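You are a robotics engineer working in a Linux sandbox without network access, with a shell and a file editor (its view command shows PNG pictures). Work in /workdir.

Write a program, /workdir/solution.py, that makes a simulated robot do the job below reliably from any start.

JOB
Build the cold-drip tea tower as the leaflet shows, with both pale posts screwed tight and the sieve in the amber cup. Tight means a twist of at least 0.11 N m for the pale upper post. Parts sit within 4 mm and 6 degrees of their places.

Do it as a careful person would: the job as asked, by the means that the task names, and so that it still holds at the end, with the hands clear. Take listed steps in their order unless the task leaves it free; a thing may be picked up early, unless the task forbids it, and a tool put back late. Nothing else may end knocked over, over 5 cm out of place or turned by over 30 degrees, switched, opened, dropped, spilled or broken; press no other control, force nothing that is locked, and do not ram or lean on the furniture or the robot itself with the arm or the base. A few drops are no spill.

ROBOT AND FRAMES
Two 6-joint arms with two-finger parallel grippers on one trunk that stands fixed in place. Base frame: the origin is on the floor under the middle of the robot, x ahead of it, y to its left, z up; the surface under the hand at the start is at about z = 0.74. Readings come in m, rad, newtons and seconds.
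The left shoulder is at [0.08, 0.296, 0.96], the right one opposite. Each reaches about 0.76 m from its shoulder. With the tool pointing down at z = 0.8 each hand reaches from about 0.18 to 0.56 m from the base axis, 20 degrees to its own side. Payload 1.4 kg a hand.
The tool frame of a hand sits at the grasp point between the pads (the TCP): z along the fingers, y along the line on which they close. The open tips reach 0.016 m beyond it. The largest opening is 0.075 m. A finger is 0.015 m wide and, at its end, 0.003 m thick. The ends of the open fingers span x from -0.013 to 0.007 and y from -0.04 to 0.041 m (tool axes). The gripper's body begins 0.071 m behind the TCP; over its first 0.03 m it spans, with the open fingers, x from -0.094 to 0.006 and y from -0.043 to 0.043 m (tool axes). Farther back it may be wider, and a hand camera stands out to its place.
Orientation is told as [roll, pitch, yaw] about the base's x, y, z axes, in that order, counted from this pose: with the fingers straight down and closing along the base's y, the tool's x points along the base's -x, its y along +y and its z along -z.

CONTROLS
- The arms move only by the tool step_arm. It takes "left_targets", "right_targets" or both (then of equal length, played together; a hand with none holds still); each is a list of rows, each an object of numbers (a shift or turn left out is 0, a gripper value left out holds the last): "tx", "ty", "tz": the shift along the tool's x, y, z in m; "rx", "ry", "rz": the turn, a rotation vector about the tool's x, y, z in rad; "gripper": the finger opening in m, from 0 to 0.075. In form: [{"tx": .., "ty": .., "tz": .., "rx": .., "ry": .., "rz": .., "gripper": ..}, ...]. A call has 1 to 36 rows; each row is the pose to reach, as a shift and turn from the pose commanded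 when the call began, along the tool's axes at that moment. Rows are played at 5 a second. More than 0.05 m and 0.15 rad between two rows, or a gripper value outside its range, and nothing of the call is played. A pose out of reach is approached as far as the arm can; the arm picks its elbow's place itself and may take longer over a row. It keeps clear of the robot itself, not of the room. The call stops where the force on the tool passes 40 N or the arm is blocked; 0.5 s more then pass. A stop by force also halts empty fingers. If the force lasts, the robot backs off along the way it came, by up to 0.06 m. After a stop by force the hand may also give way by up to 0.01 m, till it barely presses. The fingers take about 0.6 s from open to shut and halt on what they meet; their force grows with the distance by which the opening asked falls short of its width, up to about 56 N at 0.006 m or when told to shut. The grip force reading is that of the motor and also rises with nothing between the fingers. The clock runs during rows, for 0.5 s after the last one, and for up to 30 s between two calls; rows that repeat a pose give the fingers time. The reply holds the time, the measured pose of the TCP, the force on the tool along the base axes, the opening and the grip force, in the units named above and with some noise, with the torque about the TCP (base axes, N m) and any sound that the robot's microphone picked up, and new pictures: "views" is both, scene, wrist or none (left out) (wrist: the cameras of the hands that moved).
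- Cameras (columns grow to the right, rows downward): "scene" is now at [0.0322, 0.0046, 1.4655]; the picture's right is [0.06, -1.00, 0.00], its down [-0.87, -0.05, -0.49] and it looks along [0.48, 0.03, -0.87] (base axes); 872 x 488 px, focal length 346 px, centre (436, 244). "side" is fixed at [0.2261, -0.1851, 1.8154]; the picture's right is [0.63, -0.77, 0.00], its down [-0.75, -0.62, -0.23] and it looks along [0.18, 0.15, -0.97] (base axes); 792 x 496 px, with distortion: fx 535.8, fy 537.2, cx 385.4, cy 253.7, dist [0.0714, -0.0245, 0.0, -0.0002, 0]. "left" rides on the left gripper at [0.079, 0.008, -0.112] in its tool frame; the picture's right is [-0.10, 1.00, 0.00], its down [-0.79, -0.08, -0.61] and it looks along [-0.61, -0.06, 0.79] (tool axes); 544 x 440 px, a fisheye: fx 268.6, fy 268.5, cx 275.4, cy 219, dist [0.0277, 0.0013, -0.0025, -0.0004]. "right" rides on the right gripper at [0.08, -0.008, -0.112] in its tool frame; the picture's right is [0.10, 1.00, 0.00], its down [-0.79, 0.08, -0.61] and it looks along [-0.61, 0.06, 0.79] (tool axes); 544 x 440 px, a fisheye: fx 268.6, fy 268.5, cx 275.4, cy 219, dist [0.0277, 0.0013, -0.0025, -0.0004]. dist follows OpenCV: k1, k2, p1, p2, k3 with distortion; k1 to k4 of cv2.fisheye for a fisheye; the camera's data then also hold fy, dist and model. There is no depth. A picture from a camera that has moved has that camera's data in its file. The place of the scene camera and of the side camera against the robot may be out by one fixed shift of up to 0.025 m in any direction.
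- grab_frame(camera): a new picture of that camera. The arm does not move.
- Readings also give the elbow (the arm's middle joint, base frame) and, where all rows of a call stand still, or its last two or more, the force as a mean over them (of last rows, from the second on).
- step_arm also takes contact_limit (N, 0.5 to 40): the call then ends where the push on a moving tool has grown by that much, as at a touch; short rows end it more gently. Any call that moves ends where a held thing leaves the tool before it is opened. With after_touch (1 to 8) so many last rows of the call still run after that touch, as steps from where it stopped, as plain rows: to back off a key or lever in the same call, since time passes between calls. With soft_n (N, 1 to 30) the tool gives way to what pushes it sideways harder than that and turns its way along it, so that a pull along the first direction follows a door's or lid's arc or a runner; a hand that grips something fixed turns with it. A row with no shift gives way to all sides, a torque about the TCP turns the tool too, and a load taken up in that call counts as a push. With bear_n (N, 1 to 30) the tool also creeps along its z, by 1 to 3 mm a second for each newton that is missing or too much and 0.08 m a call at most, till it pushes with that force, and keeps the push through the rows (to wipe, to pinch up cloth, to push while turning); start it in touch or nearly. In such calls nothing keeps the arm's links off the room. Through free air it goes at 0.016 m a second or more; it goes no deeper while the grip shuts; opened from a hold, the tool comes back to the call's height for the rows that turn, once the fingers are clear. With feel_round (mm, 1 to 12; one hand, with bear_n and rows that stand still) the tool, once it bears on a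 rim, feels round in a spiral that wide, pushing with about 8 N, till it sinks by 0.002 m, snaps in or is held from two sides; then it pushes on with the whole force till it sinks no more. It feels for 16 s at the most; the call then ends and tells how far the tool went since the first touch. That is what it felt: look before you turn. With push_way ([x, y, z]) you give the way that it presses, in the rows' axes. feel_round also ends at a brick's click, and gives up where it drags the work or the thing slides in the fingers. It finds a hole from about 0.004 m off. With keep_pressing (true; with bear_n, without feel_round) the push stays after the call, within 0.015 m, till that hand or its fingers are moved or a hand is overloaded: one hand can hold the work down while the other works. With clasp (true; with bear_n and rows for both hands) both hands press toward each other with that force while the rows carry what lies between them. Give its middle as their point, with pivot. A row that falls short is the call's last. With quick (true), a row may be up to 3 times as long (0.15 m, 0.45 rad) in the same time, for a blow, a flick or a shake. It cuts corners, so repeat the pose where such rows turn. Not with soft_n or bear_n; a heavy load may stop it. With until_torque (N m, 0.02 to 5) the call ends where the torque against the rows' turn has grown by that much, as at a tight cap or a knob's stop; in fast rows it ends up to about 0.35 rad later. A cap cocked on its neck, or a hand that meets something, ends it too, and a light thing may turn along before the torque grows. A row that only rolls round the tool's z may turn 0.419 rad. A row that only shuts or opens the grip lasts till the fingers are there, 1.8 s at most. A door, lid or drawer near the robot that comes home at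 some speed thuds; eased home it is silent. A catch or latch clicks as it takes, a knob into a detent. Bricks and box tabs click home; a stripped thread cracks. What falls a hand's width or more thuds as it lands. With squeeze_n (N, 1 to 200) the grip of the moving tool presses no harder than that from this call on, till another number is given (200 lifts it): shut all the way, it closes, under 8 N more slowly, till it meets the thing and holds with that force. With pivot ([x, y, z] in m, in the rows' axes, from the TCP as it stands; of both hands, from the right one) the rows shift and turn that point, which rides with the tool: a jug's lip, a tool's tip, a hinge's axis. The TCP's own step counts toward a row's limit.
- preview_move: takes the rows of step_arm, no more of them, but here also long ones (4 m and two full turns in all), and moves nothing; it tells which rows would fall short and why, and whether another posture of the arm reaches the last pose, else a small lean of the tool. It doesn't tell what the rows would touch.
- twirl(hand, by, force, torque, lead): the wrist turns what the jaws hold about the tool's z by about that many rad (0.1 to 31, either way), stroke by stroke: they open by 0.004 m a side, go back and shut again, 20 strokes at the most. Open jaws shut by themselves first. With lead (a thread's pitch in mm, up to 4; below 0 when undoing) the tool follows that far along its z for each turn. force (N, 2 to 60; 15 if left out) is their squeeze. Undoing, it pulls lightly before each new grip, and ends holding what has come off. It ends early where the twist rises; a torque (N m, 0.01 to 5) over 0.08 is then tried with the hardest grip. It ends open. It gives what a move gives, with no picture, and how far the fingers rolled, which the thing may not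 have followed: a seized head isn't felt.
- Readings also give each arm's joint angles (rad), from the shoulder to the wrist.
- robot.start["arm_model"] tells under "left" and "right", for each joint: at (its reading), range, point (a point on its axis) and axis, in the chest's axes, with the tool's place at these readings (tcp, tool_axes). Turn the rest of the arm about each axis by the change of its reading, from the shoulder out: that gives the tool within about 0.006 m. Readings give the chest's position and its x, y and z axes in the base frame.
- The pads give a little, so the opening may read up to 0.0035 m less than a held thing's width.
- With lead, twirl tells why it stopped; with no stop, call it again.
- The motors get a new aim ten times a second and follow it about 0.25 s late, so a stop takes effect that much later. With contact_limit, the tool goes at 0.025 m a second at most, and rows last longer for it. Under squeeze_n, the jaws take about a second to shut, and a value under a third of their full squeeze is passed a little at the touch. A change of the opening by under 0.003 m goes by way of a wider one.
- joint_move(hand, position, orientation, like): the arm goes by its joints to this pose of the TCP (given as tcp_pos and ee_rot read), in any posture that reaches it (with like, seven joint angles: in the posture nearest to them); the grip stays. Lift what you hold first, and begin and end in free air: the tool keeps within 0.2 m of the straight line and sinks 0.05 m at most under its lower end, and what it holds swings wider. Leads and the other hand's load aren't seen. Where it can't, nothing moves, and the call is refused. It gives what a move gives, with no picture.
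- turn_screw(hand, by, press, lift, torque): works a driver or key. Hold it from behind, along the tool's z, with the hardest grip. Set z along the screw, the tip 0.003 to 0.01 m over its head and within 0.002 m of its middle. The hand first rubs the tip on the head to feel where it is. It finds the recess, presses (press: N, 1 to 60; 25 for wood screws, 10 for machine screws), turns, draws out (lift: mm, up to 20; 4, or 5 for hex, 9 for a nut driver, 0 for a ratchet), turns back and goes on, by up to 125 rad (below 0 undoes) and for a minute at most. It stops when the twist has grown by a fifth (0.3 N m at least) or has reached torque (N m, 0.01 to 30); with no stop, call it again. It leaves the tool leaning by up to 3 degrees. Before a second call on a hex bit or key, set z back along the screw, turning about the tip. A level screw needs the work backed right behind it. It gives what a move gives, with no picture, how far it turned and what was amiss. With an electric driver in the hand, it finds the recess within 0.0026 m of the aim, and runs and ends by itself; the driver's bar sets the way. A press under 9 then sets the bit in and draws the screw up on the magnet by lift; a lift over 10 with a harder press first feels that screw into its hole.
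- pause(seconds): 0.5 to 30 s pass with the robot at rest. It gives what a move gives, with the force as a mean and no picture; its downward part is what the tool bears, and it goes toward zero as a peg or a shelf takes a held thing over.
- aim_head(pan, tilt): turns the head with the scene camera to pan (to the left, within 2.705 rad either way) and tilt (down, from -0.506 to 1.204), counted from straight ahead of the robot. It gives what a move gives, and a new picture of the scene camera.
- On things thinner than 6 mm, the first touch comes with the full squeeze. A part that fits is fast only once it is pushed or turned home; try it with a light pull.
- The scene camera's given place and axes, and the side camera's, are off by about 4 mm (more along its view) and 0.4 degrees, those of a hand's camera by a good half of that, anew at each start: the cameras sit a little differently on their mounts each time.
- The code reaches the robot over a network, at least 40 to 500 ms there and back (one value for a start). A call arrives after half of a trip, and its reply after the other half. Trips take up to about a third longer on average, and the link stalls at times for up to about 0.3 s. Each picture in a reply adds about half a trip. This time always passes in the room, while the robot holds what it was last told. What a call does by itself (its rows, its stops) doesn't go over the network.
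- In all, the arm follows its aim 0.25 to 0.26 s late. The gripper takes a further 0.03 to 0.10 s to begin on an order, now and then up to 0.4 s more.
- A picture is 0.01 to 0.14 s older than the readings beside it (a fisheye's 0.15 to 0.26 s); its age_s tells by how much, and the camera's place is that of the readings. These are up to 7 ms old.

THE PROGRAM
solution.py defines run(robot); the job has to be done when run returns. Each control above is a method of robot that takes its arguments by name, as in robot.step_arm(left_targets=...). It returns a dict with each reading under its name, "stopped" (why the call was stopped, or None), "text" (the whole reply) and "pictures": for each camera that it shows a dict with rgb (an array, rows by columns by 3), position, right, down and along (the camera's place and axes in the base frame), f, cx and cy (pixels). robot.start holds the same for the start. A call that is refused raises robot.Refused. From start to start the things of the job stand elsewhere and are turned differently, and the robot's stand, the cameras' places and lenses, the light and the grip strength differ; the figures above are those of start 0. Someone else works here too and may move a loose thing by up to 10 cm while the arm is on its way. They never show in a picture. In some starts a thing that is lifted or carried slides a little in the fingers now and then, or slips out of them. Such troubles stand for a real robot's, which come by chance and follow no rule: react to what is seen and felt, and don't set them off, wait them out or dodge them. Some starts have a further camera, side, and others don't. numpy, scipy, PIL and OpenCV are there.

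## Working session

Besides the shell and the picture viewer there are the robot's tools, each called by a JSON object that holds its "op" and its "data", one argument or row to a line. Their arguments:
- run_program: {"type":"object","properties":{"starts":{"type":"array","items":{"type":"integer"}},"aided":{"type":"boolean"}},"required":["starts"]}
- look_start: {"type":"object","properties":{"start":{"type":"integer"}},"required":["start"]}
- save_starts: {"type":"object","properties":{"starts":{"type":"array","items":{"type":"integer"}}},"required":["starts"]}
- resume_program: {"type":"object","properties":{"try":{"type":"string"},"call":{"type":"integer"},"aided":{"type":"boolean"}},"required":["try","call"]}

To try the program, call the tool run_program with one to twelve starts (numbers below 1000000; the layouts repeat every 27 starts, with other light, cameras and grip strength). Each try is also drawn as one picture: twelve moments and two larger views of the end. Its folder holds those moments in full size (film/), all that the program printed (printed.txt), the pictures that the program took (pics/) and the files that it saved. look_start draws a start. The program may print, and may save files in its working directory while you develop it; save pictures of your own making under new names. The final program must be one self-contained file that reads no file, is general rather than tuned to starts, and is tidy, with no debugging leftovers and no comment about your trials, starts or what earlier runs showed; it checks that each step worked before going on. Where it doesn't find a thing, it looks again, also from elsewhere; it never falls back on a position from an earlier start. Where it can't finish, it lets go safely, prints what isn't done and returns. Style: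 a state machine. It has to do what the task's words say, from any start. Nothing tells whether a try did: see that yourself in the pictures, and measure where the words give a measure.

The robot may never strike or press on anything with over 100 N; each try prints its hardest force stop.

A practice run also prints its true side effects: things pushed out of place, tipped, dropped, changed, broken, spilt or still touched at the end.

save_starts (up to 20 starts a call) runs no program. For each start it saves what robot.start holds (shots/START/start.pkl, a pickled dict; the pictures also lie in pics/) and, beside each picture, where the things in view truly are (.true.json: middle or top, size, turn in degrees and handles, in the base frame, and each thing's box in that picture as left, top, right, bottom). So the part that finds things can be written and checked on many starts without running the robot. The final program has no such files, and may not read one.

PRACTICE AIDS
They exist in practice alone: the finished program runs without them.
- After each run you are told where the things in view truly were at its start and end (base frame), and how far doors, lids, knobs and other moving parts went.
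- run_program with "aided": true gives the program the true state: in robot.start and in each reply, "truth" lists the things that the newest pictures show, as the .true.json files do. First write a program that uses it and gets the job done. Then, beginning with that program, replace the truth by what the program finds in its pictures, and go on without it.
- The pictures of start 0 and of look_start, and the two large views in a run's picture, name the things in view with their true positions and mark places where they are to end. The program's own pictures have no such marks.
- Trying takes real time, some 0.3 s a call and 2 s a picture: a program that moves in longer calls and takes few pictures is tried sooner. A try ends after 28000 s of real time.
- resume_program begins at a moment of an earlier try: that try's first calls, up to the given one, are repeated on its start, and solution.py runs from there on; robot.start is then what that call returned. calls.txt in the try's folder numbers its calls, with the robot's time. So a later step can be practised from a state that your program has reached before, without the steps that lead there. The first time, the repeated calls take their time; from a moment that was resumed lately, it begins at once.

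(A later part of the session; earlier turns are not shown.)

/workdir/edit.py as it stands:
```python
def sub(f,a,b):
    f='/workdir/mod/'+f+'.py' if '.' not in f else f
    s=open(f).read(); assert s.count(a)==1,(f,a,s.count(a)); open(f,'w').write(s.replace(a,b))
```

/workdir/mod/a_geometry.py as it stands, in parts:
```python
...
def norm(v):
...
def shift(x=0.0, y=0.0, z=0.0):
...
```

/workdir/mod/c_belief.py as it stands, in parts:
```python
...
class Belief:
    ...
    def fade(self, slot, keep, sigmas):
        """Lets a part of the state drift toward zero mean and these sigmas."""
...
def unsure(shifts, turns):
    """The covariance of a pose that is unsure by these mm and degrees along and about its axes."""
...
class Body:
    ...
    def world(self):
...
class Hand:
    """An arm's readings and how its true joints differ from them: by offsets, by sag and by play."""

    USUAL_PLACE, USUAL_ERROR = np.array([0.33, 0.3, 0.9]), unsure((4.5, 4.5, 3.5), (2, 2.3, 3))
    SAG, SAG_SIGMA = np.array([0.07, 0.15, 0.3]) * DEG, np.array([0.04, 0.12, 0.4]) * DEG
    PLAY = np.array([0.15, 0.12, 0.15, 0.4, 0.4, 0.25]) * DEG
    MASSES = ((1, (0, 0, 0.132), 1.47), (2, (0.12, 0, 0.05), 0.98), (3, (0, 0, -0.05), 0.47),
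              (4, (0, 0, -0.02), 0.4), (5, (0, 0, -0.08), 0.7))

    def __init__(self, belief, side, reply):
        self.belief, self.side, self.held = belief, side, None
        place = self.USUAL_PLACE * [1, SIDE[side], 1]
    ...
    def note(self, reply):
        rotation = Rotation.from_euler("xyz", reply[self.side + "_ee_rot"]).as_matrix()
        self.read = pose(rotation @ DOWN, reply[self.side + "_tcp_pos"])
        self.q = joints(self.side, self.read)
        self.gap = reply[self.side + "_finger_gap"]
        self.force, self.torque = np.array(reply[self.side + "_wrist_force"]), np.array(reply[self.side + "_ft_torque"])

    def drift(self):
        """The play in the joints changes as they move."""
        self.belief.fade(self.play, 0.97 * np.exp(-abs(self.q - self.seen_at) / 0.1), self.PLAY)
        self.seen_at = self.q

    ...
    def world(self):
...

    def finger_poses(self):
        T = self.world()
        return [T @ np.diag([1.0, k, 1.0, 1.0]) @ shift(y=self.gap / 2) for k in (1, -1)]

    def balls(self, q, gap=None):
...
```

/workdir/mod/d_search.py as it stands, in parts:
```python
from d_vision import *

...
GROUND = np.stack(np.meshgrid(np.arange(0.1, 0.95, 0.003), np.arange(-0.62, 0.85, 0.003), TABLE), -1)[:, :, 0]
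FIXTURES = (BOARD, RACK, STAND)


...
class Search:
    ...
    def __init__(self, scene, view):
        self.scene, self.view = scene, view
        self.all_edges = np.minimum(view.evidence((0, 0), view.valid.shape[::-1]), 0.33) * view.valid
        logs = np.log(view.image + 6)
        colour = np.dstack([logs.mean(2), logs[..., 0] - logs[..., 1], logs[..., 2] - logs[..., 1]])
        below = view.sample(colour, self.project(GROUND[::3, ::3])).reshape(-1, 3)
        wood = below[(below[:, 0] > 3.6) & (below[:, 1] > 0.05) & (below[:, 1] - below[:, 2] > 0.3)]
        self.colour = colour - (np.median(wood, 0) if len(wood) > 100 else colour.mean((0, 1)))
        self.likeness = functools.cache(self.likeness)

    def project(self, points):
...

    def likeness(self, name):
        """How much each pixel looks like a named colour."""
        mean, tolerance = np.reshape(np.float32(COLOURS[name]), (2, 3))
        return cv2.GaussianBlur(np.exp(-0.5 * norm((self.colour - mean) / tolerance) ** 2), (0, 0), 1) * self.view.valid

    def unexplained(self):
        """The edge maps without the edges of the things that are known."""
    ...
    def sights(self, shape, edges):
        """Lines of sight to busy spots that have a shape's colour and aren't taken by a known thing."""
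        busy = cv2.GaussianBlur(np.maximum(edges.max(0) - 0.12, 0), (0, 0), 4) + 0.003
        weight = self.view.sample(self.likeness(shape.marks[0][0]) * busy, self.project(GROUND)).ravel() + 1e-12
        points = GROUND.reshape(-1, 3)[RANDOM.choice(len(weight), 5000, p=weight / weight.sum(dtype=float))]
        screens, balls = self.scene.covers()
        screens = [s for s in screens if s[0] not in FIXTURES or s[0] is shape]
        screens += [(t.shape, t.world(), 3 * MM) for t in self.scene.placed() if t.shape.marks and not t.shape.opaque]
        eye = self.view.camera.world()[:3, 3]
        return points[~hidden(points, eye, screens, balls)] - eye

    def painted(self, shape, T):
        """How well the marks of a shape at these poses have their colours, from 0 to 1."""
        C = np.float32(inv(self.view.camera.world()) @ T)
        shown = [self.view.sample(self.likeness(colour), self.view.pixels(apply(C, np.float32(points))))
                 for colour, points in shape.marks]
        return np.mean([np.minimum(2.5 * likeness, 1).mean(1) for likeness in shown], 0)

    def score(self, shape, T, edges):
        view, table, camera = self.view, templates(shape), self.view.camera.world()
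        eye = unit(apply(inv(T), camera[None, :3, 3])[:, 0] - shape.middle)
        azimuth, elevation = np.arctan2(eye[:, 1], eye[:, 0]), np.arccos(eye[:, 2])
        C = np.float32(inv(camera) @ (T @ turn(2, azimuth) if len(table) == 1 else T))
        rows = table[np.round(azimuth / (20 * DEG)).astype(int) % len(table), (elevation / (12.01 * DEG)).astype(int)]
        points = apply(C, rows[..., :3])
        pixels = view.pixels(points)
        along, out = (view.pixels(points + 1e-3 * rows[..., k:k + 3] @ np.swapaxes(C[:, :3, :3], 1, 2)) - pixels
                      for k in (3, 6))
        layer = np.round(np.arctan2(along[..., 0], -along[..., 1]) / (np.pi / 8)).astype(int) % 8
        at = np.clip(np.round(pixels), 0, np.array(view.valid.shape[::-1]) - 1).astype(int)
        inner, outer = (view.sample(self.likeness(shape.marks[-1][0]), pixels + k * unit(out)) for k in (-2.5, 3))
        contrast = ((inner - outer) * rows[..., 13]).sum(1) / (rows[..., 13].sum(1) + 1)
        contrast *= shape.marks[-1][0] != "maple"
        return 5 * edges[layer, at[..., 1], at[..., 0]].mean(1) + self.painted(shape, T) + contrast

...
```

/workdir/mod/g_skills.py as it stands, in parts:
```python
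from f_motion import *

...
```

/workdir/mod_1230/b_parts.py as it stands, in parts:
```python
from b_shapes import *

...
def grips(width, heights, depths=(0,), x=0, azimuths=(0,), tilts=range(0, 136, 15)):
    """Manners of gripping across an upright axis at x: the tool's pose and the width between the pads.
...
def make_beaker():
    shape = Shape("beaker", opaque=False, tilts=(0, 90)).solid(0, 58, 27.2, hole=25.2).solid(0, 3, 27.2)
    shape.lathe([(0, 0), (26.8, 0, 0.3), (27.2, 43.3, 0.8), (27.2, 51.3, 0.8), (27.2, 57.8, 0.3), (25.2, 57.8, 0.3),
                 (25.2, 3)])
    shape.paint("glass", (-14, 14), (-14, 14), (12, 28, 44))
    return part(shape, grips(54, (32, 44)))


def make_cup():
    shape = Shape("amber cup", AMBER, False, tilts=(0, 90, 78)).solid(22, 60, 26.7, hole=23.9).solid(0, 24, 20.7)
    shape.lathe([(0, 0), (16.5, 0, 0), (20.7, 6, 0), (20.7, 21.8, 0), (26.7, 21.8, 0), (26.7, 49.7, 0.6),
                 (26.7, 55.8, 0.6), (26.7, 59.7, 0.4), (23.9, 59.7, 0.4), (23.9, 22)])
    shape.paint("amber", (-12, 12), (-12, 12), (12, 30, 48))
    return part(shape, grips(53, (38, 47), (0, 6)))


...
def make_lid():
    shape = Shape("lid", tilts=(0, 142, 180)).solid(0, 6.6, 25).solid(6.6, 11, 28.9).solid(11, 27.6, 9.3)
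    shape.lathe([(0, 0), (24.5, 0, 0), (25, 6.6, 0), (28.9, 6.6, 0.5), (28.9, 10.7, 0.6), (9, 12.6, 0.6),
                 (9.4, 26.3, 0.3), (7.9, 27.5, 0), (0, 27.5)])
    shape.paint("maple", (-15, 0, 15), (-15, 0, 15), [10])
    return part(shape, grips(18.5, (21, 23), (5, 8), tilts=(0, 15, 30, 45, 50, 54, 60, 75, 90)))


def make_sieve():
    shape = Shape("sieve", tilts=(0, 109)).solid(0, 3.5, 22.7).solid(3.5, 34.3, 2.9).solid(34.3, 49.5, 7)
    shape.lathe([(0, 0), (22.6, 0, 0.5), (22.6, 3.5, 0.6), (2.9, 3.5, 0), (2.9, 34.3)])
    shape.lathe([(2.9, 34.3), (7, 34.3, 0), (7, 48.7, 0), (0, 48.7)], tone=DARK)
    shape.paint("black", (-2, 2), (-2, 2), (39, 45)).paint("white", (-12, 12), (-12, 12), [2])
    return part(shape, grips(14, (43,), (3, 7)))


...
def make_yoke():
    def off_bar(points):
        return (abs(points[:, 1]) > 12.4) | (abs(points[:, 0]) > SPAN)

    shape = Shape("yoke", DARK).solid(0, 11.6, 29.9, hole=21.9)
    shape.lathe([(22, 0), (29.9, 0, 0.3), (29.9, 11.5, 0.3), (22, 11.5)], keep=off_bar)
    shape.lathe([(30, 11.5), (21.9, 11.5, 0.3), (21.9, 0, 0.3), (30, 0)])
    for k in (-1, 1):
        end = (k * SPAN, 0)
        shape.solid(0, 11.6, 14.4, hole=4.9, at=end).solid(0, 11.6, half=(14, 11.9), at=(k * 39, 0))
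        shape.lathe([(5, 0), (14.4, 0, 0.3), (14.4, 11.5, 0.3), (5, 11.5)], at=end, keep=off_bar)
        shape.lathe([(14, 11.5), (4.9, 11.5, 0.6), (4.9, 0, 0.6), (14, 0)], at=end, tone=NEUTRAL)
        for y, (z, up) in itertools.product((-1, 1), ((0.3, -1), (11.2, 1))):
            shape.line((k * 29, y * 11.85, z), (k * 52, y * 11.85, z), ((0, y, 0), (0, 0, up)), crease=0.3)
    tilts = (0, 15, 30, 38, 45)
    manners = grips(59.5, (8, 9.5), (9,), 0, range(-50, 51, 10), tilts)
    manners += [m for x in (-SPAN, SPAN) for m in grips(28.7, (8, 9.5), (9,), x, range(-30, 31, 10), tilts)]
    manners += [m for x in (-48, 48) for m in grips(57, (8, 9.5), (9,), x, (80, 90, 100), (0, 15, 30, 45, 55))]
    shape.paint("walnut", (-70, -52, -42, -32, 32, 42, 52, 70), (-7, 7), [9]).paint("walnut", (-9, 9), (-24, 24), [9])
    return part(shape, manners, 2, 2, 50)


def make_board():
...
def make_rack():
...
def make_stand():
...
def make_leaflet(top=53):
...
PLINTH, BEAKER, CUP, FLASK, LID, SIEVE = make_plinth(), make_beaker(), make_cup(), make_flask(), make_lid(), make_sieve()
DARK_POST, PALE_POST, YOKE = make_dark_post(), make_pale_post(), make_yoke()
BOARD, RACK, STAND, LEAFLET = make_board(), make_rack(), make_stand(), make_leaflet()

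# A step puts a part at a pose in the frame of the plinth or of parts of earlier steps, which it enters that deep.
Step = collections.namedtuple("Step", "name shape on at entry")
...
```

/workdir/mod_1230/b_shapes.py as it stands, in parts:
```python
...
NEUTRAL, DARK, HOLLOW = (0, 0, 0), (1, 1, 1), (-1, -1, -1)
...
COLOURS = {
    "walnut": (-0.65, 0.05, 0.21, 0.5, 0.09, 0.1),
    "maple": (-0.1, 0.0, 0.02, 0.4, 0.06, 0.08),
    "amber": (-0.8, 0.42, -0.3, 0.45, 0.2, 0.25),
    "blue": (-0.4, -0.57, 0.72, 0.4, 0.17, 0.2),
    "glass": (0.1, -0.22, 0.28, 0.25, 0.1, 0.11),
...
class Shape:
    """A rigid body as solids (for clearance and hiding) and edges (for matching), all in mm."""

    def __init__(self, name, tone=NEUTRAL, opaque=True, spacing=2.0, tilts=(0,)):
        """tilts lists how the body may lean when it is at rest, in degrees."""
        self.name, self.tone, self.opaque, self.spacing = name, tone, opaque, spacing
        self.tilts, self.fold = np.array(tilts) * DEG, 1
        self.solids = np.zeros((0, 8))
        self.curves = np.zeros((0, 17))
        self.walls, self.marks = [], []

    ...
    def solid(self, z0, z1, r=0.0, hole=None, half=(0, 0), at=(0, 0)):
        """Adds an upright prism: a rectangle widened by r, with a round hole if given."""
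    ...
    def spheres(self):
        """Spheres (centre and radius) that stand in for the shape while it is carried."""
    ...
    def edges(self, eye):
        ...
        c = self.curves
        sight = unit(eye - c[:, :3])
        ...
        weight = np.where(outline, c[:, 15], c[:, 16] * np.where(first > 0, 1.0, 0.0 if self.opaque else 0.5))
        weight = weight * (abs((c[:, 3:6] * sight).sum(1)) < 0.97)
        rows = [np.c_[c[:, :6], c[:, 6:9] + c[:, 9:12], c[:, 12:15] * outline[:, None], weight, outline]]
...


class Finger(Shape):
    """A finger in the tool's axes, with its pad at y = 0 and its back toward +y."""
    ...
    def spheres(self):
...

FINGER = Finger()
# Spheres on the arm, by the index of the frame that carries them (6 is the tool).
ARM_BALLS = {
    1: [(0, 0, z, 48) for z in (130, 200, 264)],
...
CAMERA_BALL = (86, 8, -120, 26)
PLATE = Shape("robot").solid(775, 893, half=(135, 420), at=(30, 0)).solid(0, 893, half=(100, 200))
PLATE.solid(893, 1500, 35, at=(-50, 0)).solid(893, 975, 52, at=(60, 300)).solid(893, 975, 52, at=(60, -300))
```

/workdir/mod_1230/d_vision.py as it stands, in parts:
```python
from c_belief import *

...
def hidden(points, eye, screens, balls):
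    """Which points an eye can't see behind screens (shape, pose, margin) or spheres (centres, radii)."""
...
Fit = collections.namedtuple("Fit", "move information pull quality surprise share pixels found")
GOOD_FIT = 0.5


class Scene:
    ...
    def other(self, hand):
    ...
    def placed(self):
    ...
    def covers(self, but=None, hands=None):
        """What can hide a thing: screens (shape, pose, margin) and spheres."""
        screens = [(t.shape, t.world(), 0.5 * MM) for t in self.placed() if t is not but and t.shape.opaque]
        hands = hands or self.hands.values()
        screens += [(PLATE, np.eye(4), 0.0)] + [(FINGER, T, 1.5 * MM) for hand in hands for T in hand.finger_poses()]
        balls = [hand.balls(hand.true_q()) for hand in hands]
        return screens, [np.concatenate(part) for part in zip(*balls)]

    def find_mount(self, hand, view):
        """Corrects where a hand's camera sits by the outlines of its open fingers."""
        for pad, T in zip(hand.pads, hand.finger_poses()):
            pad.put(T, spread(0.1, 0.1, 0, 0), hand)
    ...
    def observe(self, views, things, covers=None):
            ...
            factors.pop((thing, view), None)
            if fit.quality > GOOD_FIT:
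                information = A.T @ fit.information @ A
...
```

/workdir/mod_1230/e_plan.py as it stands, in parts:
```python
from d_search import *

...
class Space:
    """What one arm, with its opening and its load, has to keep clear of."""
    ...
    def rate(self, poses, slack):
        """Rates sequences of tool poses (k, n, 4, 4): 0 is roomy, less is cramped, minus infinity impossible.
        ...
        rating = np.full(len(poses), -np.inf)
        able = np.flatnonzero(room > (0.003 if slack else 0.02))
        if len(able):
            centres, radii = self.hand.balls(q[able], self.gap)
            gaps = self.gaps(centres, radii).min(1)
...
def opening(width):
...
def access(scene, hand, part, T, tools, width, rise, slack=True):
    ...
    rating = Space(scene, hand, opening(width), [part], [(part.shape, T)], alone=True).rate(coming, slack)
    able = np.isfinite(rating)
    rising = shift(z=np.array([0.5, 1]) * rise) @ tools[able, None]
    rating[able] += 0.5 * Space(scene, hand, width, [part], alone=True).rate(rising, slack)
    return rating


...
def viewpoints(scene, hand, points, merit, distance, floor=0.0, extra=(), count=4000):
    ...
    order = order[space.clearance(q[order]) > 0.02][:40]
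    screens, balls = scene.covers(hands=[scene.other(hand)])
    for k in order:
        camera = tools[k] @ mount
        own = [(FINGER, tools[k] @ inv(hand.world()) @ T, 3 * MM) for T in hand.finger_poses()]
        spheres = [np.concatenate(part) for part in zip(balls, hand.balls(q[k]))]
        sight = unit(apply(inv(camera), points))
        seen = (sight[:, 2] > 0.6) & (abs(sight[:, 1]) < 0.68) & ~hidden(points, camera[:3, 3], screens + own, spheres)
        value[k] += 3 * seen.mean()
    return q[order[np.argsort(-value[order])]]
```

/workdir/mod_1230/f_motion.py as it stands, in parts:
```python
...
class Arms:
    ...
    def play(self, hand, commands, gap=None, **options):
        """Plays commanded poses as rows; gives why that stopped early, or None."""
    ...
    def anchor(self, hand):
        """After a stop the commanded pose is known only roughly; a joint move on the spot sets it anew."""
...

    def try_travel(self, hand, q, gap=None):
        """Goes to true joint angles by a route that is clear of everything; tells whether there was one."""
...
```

View /workdir/tmp/m.png

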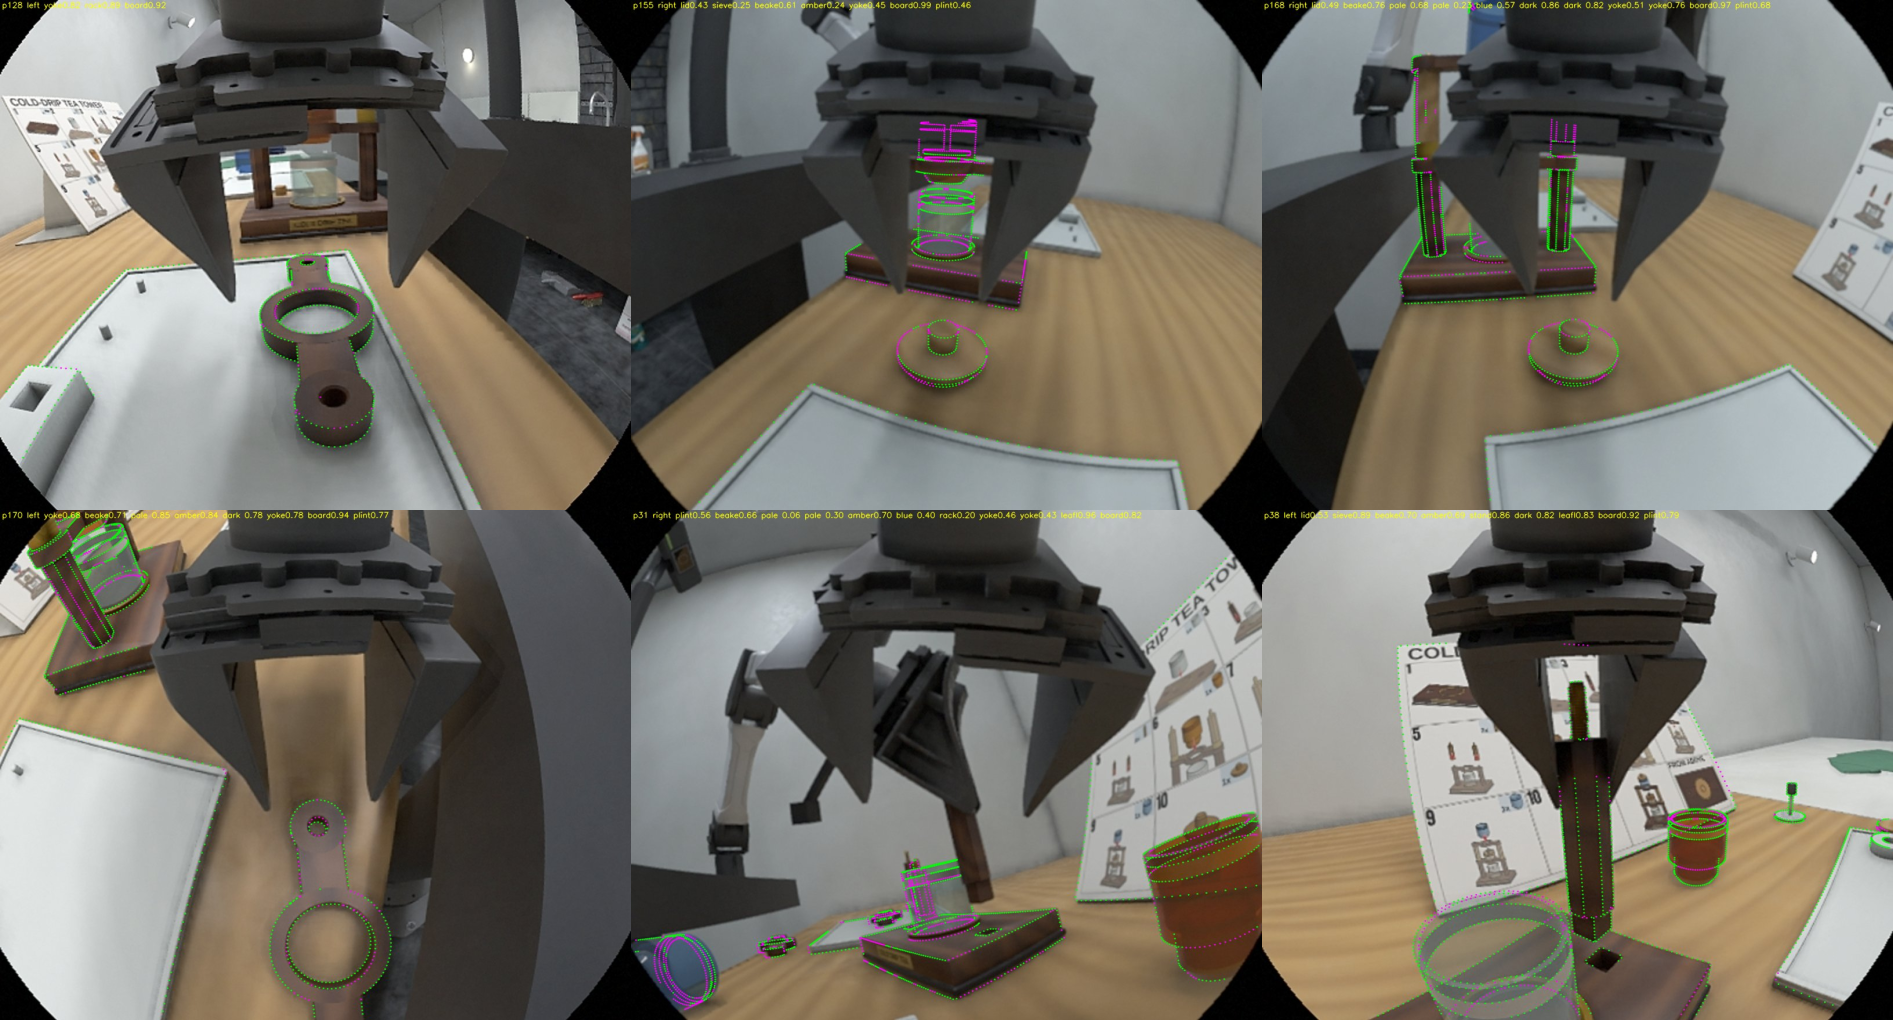

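```bash
cd /workdir; grep -h "left the tool\|slipped" runs/021_*/log.txt | head; for d in runs/021_*; do grep "TRUTH" $d/log.txt | grep -v "TRUTH dark\|TRUTH pale\|TRUTH wooden yoke" | sed "s/^/${d: -2} /" | cut -c1-130; done | head -40; grep -h "KEY" runs/021_*/log.txt | cut -d' ' -f5-9 | sort | uniq -c | sort -rn | head -12; grep -h "stroke" runs/021_start4[01]/log.txt | grep -B1 -A1 torque | cut -c1-100 | head -16; grep -h " post (" runs/021_*/log.txt | awk '{print $8}' | tr '\n' ' ' | cut -c1-600
```

```text
27 c487 p133 t1105 TRUTH amber brewing cup [0.321 -0.096 0.770] -> [0.323 -0.098 0.771] tilt 0 yaw -152
27 c553 p150 t1231 TRUTH steel sieve [0.558 0.059 0.890] -> [0.558 0.060 0.887] tilt 0 yaw 71
27 c685 p191 t1472 TRUTH blue water flask [0.492 -0.188 0.777] -> [0.495 -0.187 0.777] tilt 90 yaw -156
34 c67 p31 t139 TRUTH glass beaker [0.497 0.130 0.769] -> [0.500 0.128 0.769] tilt 0 yaw 69
34 c218 p75 t327 TRUTH glass beaker [0.279 0.172 0.798] -> [0.278 0.172 0.795] tilt 0 yaw 32
34 c756 p242 t1249 TRUTH amber brewing cup [0.278 0.172 0.866] -> [0.275 0.173 0.866] tilt 1 yaw -162
34 c756 p242 t1249 TRUTH steel sieve [0.278 0.173 0.887] -> [0.275 0.173 0.887] tilt 1 yaw 177
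34 c760 p244 t1252 TRUTH amber brewing cup [0.275 0.173 0.866] -> [0.278 0.173 0.866] tilt 0 yaw -162
34 c760 p244 t1252 TRUTH steel sieve [0.275 0.173 0.887] -> [0.278 0.173 0.887] tilt 0 yaw 177
34 c760 p244 t1252 TRUTH blue water flask [0.272 0.172 0.962] -> [0.276 0.172 0.961] tilt 0 yaw -160
34 c781 p251 t1284 TRUTH wooden flask lid [0.223 -0.209 0.754] -> [0.224 -0.211 0.756] tilt 0 yaw -165
40 c588 p174 t1076 TRUTH amber brewing cup [0.493 0.189 0.869] -> [0.493 0.189 0.866] tilt 0 yaw -118
41 c45 p20 t113 TRUTH glass beaker [0.287 -0.020 0.769] -> [0.290 -0.021 0.769] tilt 0 yaw 40
42 c484 p148 t989 TRUTH amber brewing cup [0.427 -0.036 0.869] -> [0.427 -0.036 0.866] tilt 0 yaw -46
42 c708 p216 t1322 TRUTH wooden flask lid [0.367 -0.469 0.756] -> [0.368 -0.471 0.754] tilt 1 yaw -88
47 c70 p27 t168 TRUTH glass beaker [0.567 0.006 0.801] -> [0.571 0.007 0.798] tilt 7 yaw -104
47 c608 p184 t1228 TRUTH steel sieve [0.577 0.010 0.890] -> [0.577 0.010 0.887] tilt 0 yaw 32
53 c438 p128 t871 TRUTH post board [0.345 0.306 0.753] -> [0.348 0.306 0.753] tilt 0 yaw -90
     12 stopped in row 5 (left
      8 stopped in row 6 (left
      5 stopped in row 5 (right
      3 stopped in row 7 (right
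      2 stopped in row 7 (left
      2 stopped in row 6 (right
      1 stops so far 1, the
      1 stopped in row 21 (right
      1 stopped in row 2 (left
      1 left hand out of reach,
c381 p134 t659 stroke 89.4 0.1 0.0208
c383 p134 t667 stroke 18.8 0.02 0.0209 stopped in row 5 (left hand): the torque grew by the amount a
c387 p134 t673 stroke 18.3 0.03 0.0206 stopped in row 5 (left hand): the torque grew by the amount a
c444 p151 t752 stroke 44.7 0.05 0.0208
--
c536 p161 t994 stroke 44.4 0.09 0.0211
c538 p161 t1001 stroke 14.4 -0.17 0.0209 stopped in row 5 (right hand): the torque grew by the amoun
c542 p161 t1008 stroke 17.2 -0.19 0.02 stopped in row 6 (right hand): the torque grew by the amount 
c255 p89 t436 stroke 89.6 0.07 0.0205
--
c300 p94 t592 stroke 89.2 0.08 0.021
c302 p94 t599 stroke 16.9 -0.03 0.0208 stopped in row 5 (left hand): the torque grew by the amount a
c306 p94 t606 stroke 15.9 0.01 0.0209 stopped in row 5 (left hand): the torque grew by the amount as
c362 p111 t695 stroke 179 0.04 0.0209
--
c382 p113 t810 stroke 179 0.09 0.0206
0.2 0.5 0.5 0.5 0.6 0.7 0.6 -0.1 0.1 0.1 0.0 0.0 0.1 0.0 -0.7 -0.7 -0.6 -0.5 -0.5 -0.4 -0.3 -0.2 -0.0 0.0 -0.0 0.0 -0.0 -0.4 0.0 0.2 0.2 -0.5 -0.4 -0.3 -0.4 -0.6 -0.2 -0.2 -0.2 -0.2 -0.2 -0.2 0.0 -0.1 -0.5 -0.5 -0.7 -0.8 -0.8 -0.8 0.2 0.3 0.4 0.6 0.6 0.6 0.2 0.2 0.3 0.3 0.4 0.4 0.4 0.5 -0.6 -1.0 -1.3 -1.3 -1.1 -1.1 -1.0 -0.2 -0.2 -0.3 -0.3 -0.3 -0.2 -0.3 -0.3 -0.3 -0.2 -0.3 -0.2 -0.3 -0.4 -0.4 -0.5 -0.5 -0.2 -0.3 -0.5 -0.4 -0.4 -0.4 0.2 -0.7 -0.9 -0.9 -0.5 0.6 1.0 1.2 1.1 1.1 1.1 1.0 -0.1 0.1 0.1 -0.1 0.1 0.1 0.4 0.1 -0.3 -0.3 -0.3 -0.3 -0.2 -0.2 0.3 -0.0 -0.3 -0.3 -0.4 -0.5 -0.5 -0.3 -0.7 -0.
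```

```bash
cd /workdir; python3 - <<'E'
from edit import sub
# shapes
sub('b_shapes','''    def __init__(self, name, tone=NEUTRAL, opaque=True, spacing=2.0, tilts=(0,)):
        """tilts lists how the body may lean when it is at rest, in degrees."""
        self.name, self.tone, self.opaque, self.spacing = name, tone, opaque, spacing
''','''    def __init__(self, name, tone=NEUTRAL, opaque=True, spacing=2.0, tilts=(0,), good_fit=0.5):
        """tilts lists how the body may lean at rest, in degrees; good_fit is the share of its edges that must show."""
        self.name, self.tone, self.opaque, self.spacing, self.good_fit = name, tone, opaque, spacing, good_fit
''')
sub('b_shapes','''FINGER = Finger()
''','''FINGER = Finger()
PALM = Shape("palm").solid(-101, -69, half=(51, 44), at=(-43, 0))
''')
sub('b_shapes','solid(775, 893, half=(135, 420), at=(30, 0))','solid(775, 896, half=(138, 423), at=(30, 0))')
sub('b_parts','Shape("beaker", opaque=False, tilts=(0, 90))','Shape("beaker", opaque=False, tilts=(0, 90), good_fit=0.45)')
sub('b_parts','Shape("lid", tilts=(0, 142, 180))','Shape("lid", tilts=(0, 142, 180), good_fit=0.38)')
sub('b_parts','Shape("sieve", tilts=(0, 109))','Shape("sieve", tilts=(0, 109), good_fit=0.45)')
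sub('b_parts','Shape("yoke", DARK)','Shape("yoke", DARK, good_fit=0.45)')
s=open('mod/b_parts.py').read(); s=s.replace('(8, 9.5), (9,)','(8.5, 10.5), (9,)').replace('grips(53, (38, 47), (0, 6))','grips(53, (38, 47), (0, 8))'); open('mod/b_parts.py','w').write(s)
sub('b_parts','''BOARD, RACK, STAND, LEAFLET = make_board(), make_rack(), make_stand(), make_leaflet()
''','''BOARD, RACK, STAND, LEAFLET = make_board(), make_rack(), make_stand(), make_leaflet()
GLASS, FIXTURES = (BEAKER, CUP, FLASK), (BOARD, RACK, STAND)
''')
sub('d_search','''FIXTURES = (BOARD, RACK, STAND)
''','')
# belief
f='c_belief'
sub(f,'unsure((4.5, 4.5, 3.5), (2, 2.3, 3))','unsure((6, 6, 4.5), (2, 2.3, 3))')
sub(f,'''        """The play in the joints changes as they move."""
        self.belief.fade(self.play, 0.97 * np.exp(-abs(self.q - self.seen_at) / 0.1), self.PLAY)
''','''        """The play in the joints changes as they move, and what was learnt of their offsets holds less well."""
        keep = 0.97 * np.exp(-abs(self.q - self.seen_at) / 0.1)
        self.belief.fade(self.play, keep, self.PLAY)
        self.belief.cov[self.offset, self.offset] += np.diag((1 - keep) * (0.2 * self.PLAY) ** 2)
''')
sub(f,'''    def finger_poses(self):
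        T = self.world()
        return [T @ np.diag([1.0, k, 1.0, 1.0]) @ shift(y=self.gap / 2) for k in (1, -1)]
''','''    def finger_poses(self, T):
        return [T @ np.diag([1.0, k, 1.0, 1.0]) @ shift(y=self.gap / 2) for k in (1, -1)]

    def screens(self, T):
        """What the gripper hides with the tool at pose T, as shapes with their poses and margins."""
        return [(PALM, T, MM)] + [(FINGER, finger, 1.5 * MM) for finger in self.finger_poses(T)]
''')
sub(f,'''        self.force, self.torque = np.array(reply[self.side + "_wrist_force"]), np.array(reply[self.side + "_ft_torque"])
''','')
# vision
f='d_vision'
sub(f,'GOOD_FIT = 0.5\n','')
sub(f,'fit.quality > GOOD_FIT','fit.quality > thing.shape.good_fit')
sub(f,'''        """What can hide a thing: screens (shape, pose, margin) and spheres."""
        screens = [(t.shape, t.world(), 0.5 * MM) for t in self.placed() if t is not but and t.shape.opaque]
        hands = hands or self.hands.values()
        screens += [(PLATE, np.eye(4), 0.0)] + [(FINGER, T, 1.5 * MM) for hand in hands for T in hand.finger_poses()]
''','''        """What can hide a thing: screens (shape, pose, margin) and spheres. Only the sieve is sought through glass."""
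        glass, hands = () if but and but.shape is SIEVE else GLASS, hands or self.hands.values()
        screens = [(t.shape, t.world(), 0.5 * MM) for t in self.placed()
                   if t is not but and (t.shape.opaque or t.shape in glass)]
        screens += [(PLATE, np.eye(4), 0.0)] + [screen for hand in hands for screen in hand.screens(hand.world())]
''')
sub(f,'zip(hand.pads, hand.finger_poses())','zip(hand.pads, hand.finger_poses(hand.world()))')
f='d_search'
sub(f,'''        self.colour = colour - (np.median(wood, 0) if len(wood) > 100 else colour.mean((0, 1)))
        self.likeness = functools.cache(self.likeness)
''','''        colour -= np.median(wood, 0) if len(wood) > 100 else colour.mean((0, 1))
        self.likeness = {}
        for name, numbers in COLOURS.items():
            mean, tolerance = np.reshape(np.float32(numbers), (2, 3))
            alike = np.exp(-0.5 * norm((colour - mean) / tolerance) ** 2)
            self.likeness[name] = cv2.GaussianBlur(alike, (0, 0), 1) * view.valid
''')
sub(f,'''    def likeness(self, name):
        """How much each pixel looks like a named colour."""
        mean, tolerance = np.reshape(np.float32(COLOURS[name]), (2, 3))
        return cv2.GaussianBlur(np.exp(-0.5 * norm((self.colour - mean) / tolerance) ** 2), (0, 0), 1) * self.view.valid

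''','')
s=open('mod/d_search.py').read(); s=s.replace('self.likeness(shape.marks[0][0])','self.likeness[shape.marks[0][0]]').replace('self.likeness(colour)','self.likeness[colour]').replace('self.likeness(shape.marks[-1][0])','self.likeness[shape.marks[-1][0]]'); open('mod/d_search.py','w').write(s)
# plan
f='e_plan'
sub(f,'''        able = np.flatnonzero(room > (0.003 if slack else 0.02))
        if len(able):
            centres''','''        reached = np.flatnonzero(room > (0.003 if slack else 0.02))
        for able in np.split(reached, range(200, len(reached), 200)) if len(reached) else ():
            centres''')
sub(f,'''    able = np.isfinite(rating)
    rising = shift(z=np.array([0.5, 1]) * rise) @ tools[able, None]
    rating[able] += 0.5 * Space(scene, hand, width, [part], alone=True).rate(rising, slack)
    return rating
''','''    for gap, heights, weight in (((width + opening(width)) / 2, (0,), 0.0), (width, (0, 0.5, 1), 0.5)):
        able = np.isfinite(rating)
        poses = shift(z=np.array(heights) * rise) @ tools[able, None]
        rating[able] += (weight + 0.01) * Space(scene, hand, gap, [part], alone=True).rate(poses, slack)
    return rating
''')
sub(f,'''(((width + opening(width)) / 2, (0,), 0.0), (width, (0, 0.5, 1), 0.5)):''','''(((width + opening(width)) / 2, (0,), 0.2), (width, (0, 0.5, 1), 0.5)):''')
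sub(f,'(weight + 0.01) *','weight *')
sub(f,'''    screens, balls = scene.covers(hands=[scene.other(hand)])
''','''    screens, balls = scene.covers(scene.other(hand).held, [scene.other(hand)])
''')
sub(f,'''        own = [(FINGER, tools[k] @ inv(hand.world()) @ T, 3 * MM) for T in hand.finger_poses()]
''','')
sub(f,'''        seen = (sight[:, 2] > 0.6) & (abs(sight[:, 1]) < 0.68) & ~hidden(points, camera[:3, 3], screens + own, spheres)
        value[k] += 3 * seen.mean()
''','''        covered = hidden(points, camera[:3, 3], screens + hand.screens(tools[k]), spheres)
        value[k] += 3 * ((sight[:, 2] > 0.6) & (abs(sight[:, 1]) < 0.68) & ~covered).mean()
''')
# motion
sub('f_motion','''    def try_travel(self''','''    def creep(self, hand, move):
        """Shifts the command a little in the room's axes, so that what friction holds back adds up."""
        self.anchor(hand)
        return self.play(hand, [shift(*move) @ hand.command] * 2)

    def try_travel(self''')
E
grep -n "GOOD_FIT\|\.force\|\.torque\|finger_poses" mod/*.py *.py | grep -v "^an\|^exp\|^fing" | cut -c1-140
```

```text
mod/c_belief.py:156:    def finger_poses(self, T):
mod/c_belief.py:161:        return [(PALM, T, MM)] + [(FINGER, finger, 1.5 * MM) for finger in self.finger_poses(T)]
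mod/d_vision.py:233:        for pad, T in zip(hand.pads, hand.finger_poses(hand.world())):
mod/g_skills.py:188:            if quality < GOOD_FIT and backs[0] < BACK_OFF:
mod/g_skills.py:261:                log("down", height * 1e3, miss(), stopped, hand.force[2])
mod/g_skills.py:298:            if fits[1] < GOOD_FIT:
mod/g_skills.py:312:            log("stroke", turned / DEG, hand.torque[2], hand.gap, stopped)
mod/h_states.py:137:        if quality < GOOD_FIT:
meas.py:33:    good=sum(f.quality>GOOD_FIT for f in fits.values())
```

```bash
cd /workdir; ls; wc -l mod/*.py
```

```text
__pycache__
an1.py
an10.py
an11.py
an12.py
an13.py
an14.py
an15.py
an16.py
an17.py
an18.py
an19.py
an2.py
an20.py
an21.py
an22.py
an23.py
an24.py
an25.py
an26.py
an27.py
an28.py
an29.py
an3.py
an4.py
an5.py
an6.py
an7.py
an8.py
an9.py
crop.py
dev.py
devkit.py
devrun.py
dims.json
edit.py
exp1.py
exp2.py
exp3.py
exp4.py
exp5.py
exp6.py
exp7.py
exp8.py
fake.py
fing.py
fing2.py
kin0.py
leaflets.py
meas.py
meas0.py
mod
mod_0720
mod_1230
mod_run021
mont.py
old
ov.py
pics
runs
shots
showp.py
shw.py
solution.py
src
start0
stub.py
sv.py
tab.py
tmp
   159 mod/a_geometry.py
   179 mod/b_parts.py
   188 mod/b_shapes.py
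   176 mod/c_belief.py
   254 mod/d_search.py
   257 mod/d_vision.py
    78 mod/dims.py
   294 mod/e_plan.py
   123 mod/f_motion.py
   324 mod/g_skills.py
   194 mod/h_states.py
  2226 total
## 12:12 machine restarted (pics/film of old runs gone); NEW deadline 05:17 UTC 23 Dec
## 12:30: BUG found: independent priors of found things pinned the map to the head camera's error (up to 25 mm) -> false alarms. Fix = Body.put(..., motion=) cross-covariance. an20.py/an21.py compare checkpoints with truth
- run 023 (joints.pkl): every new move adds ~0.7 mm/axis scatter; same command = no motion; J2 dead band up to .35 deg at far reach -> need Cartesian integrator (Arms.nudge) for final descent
```

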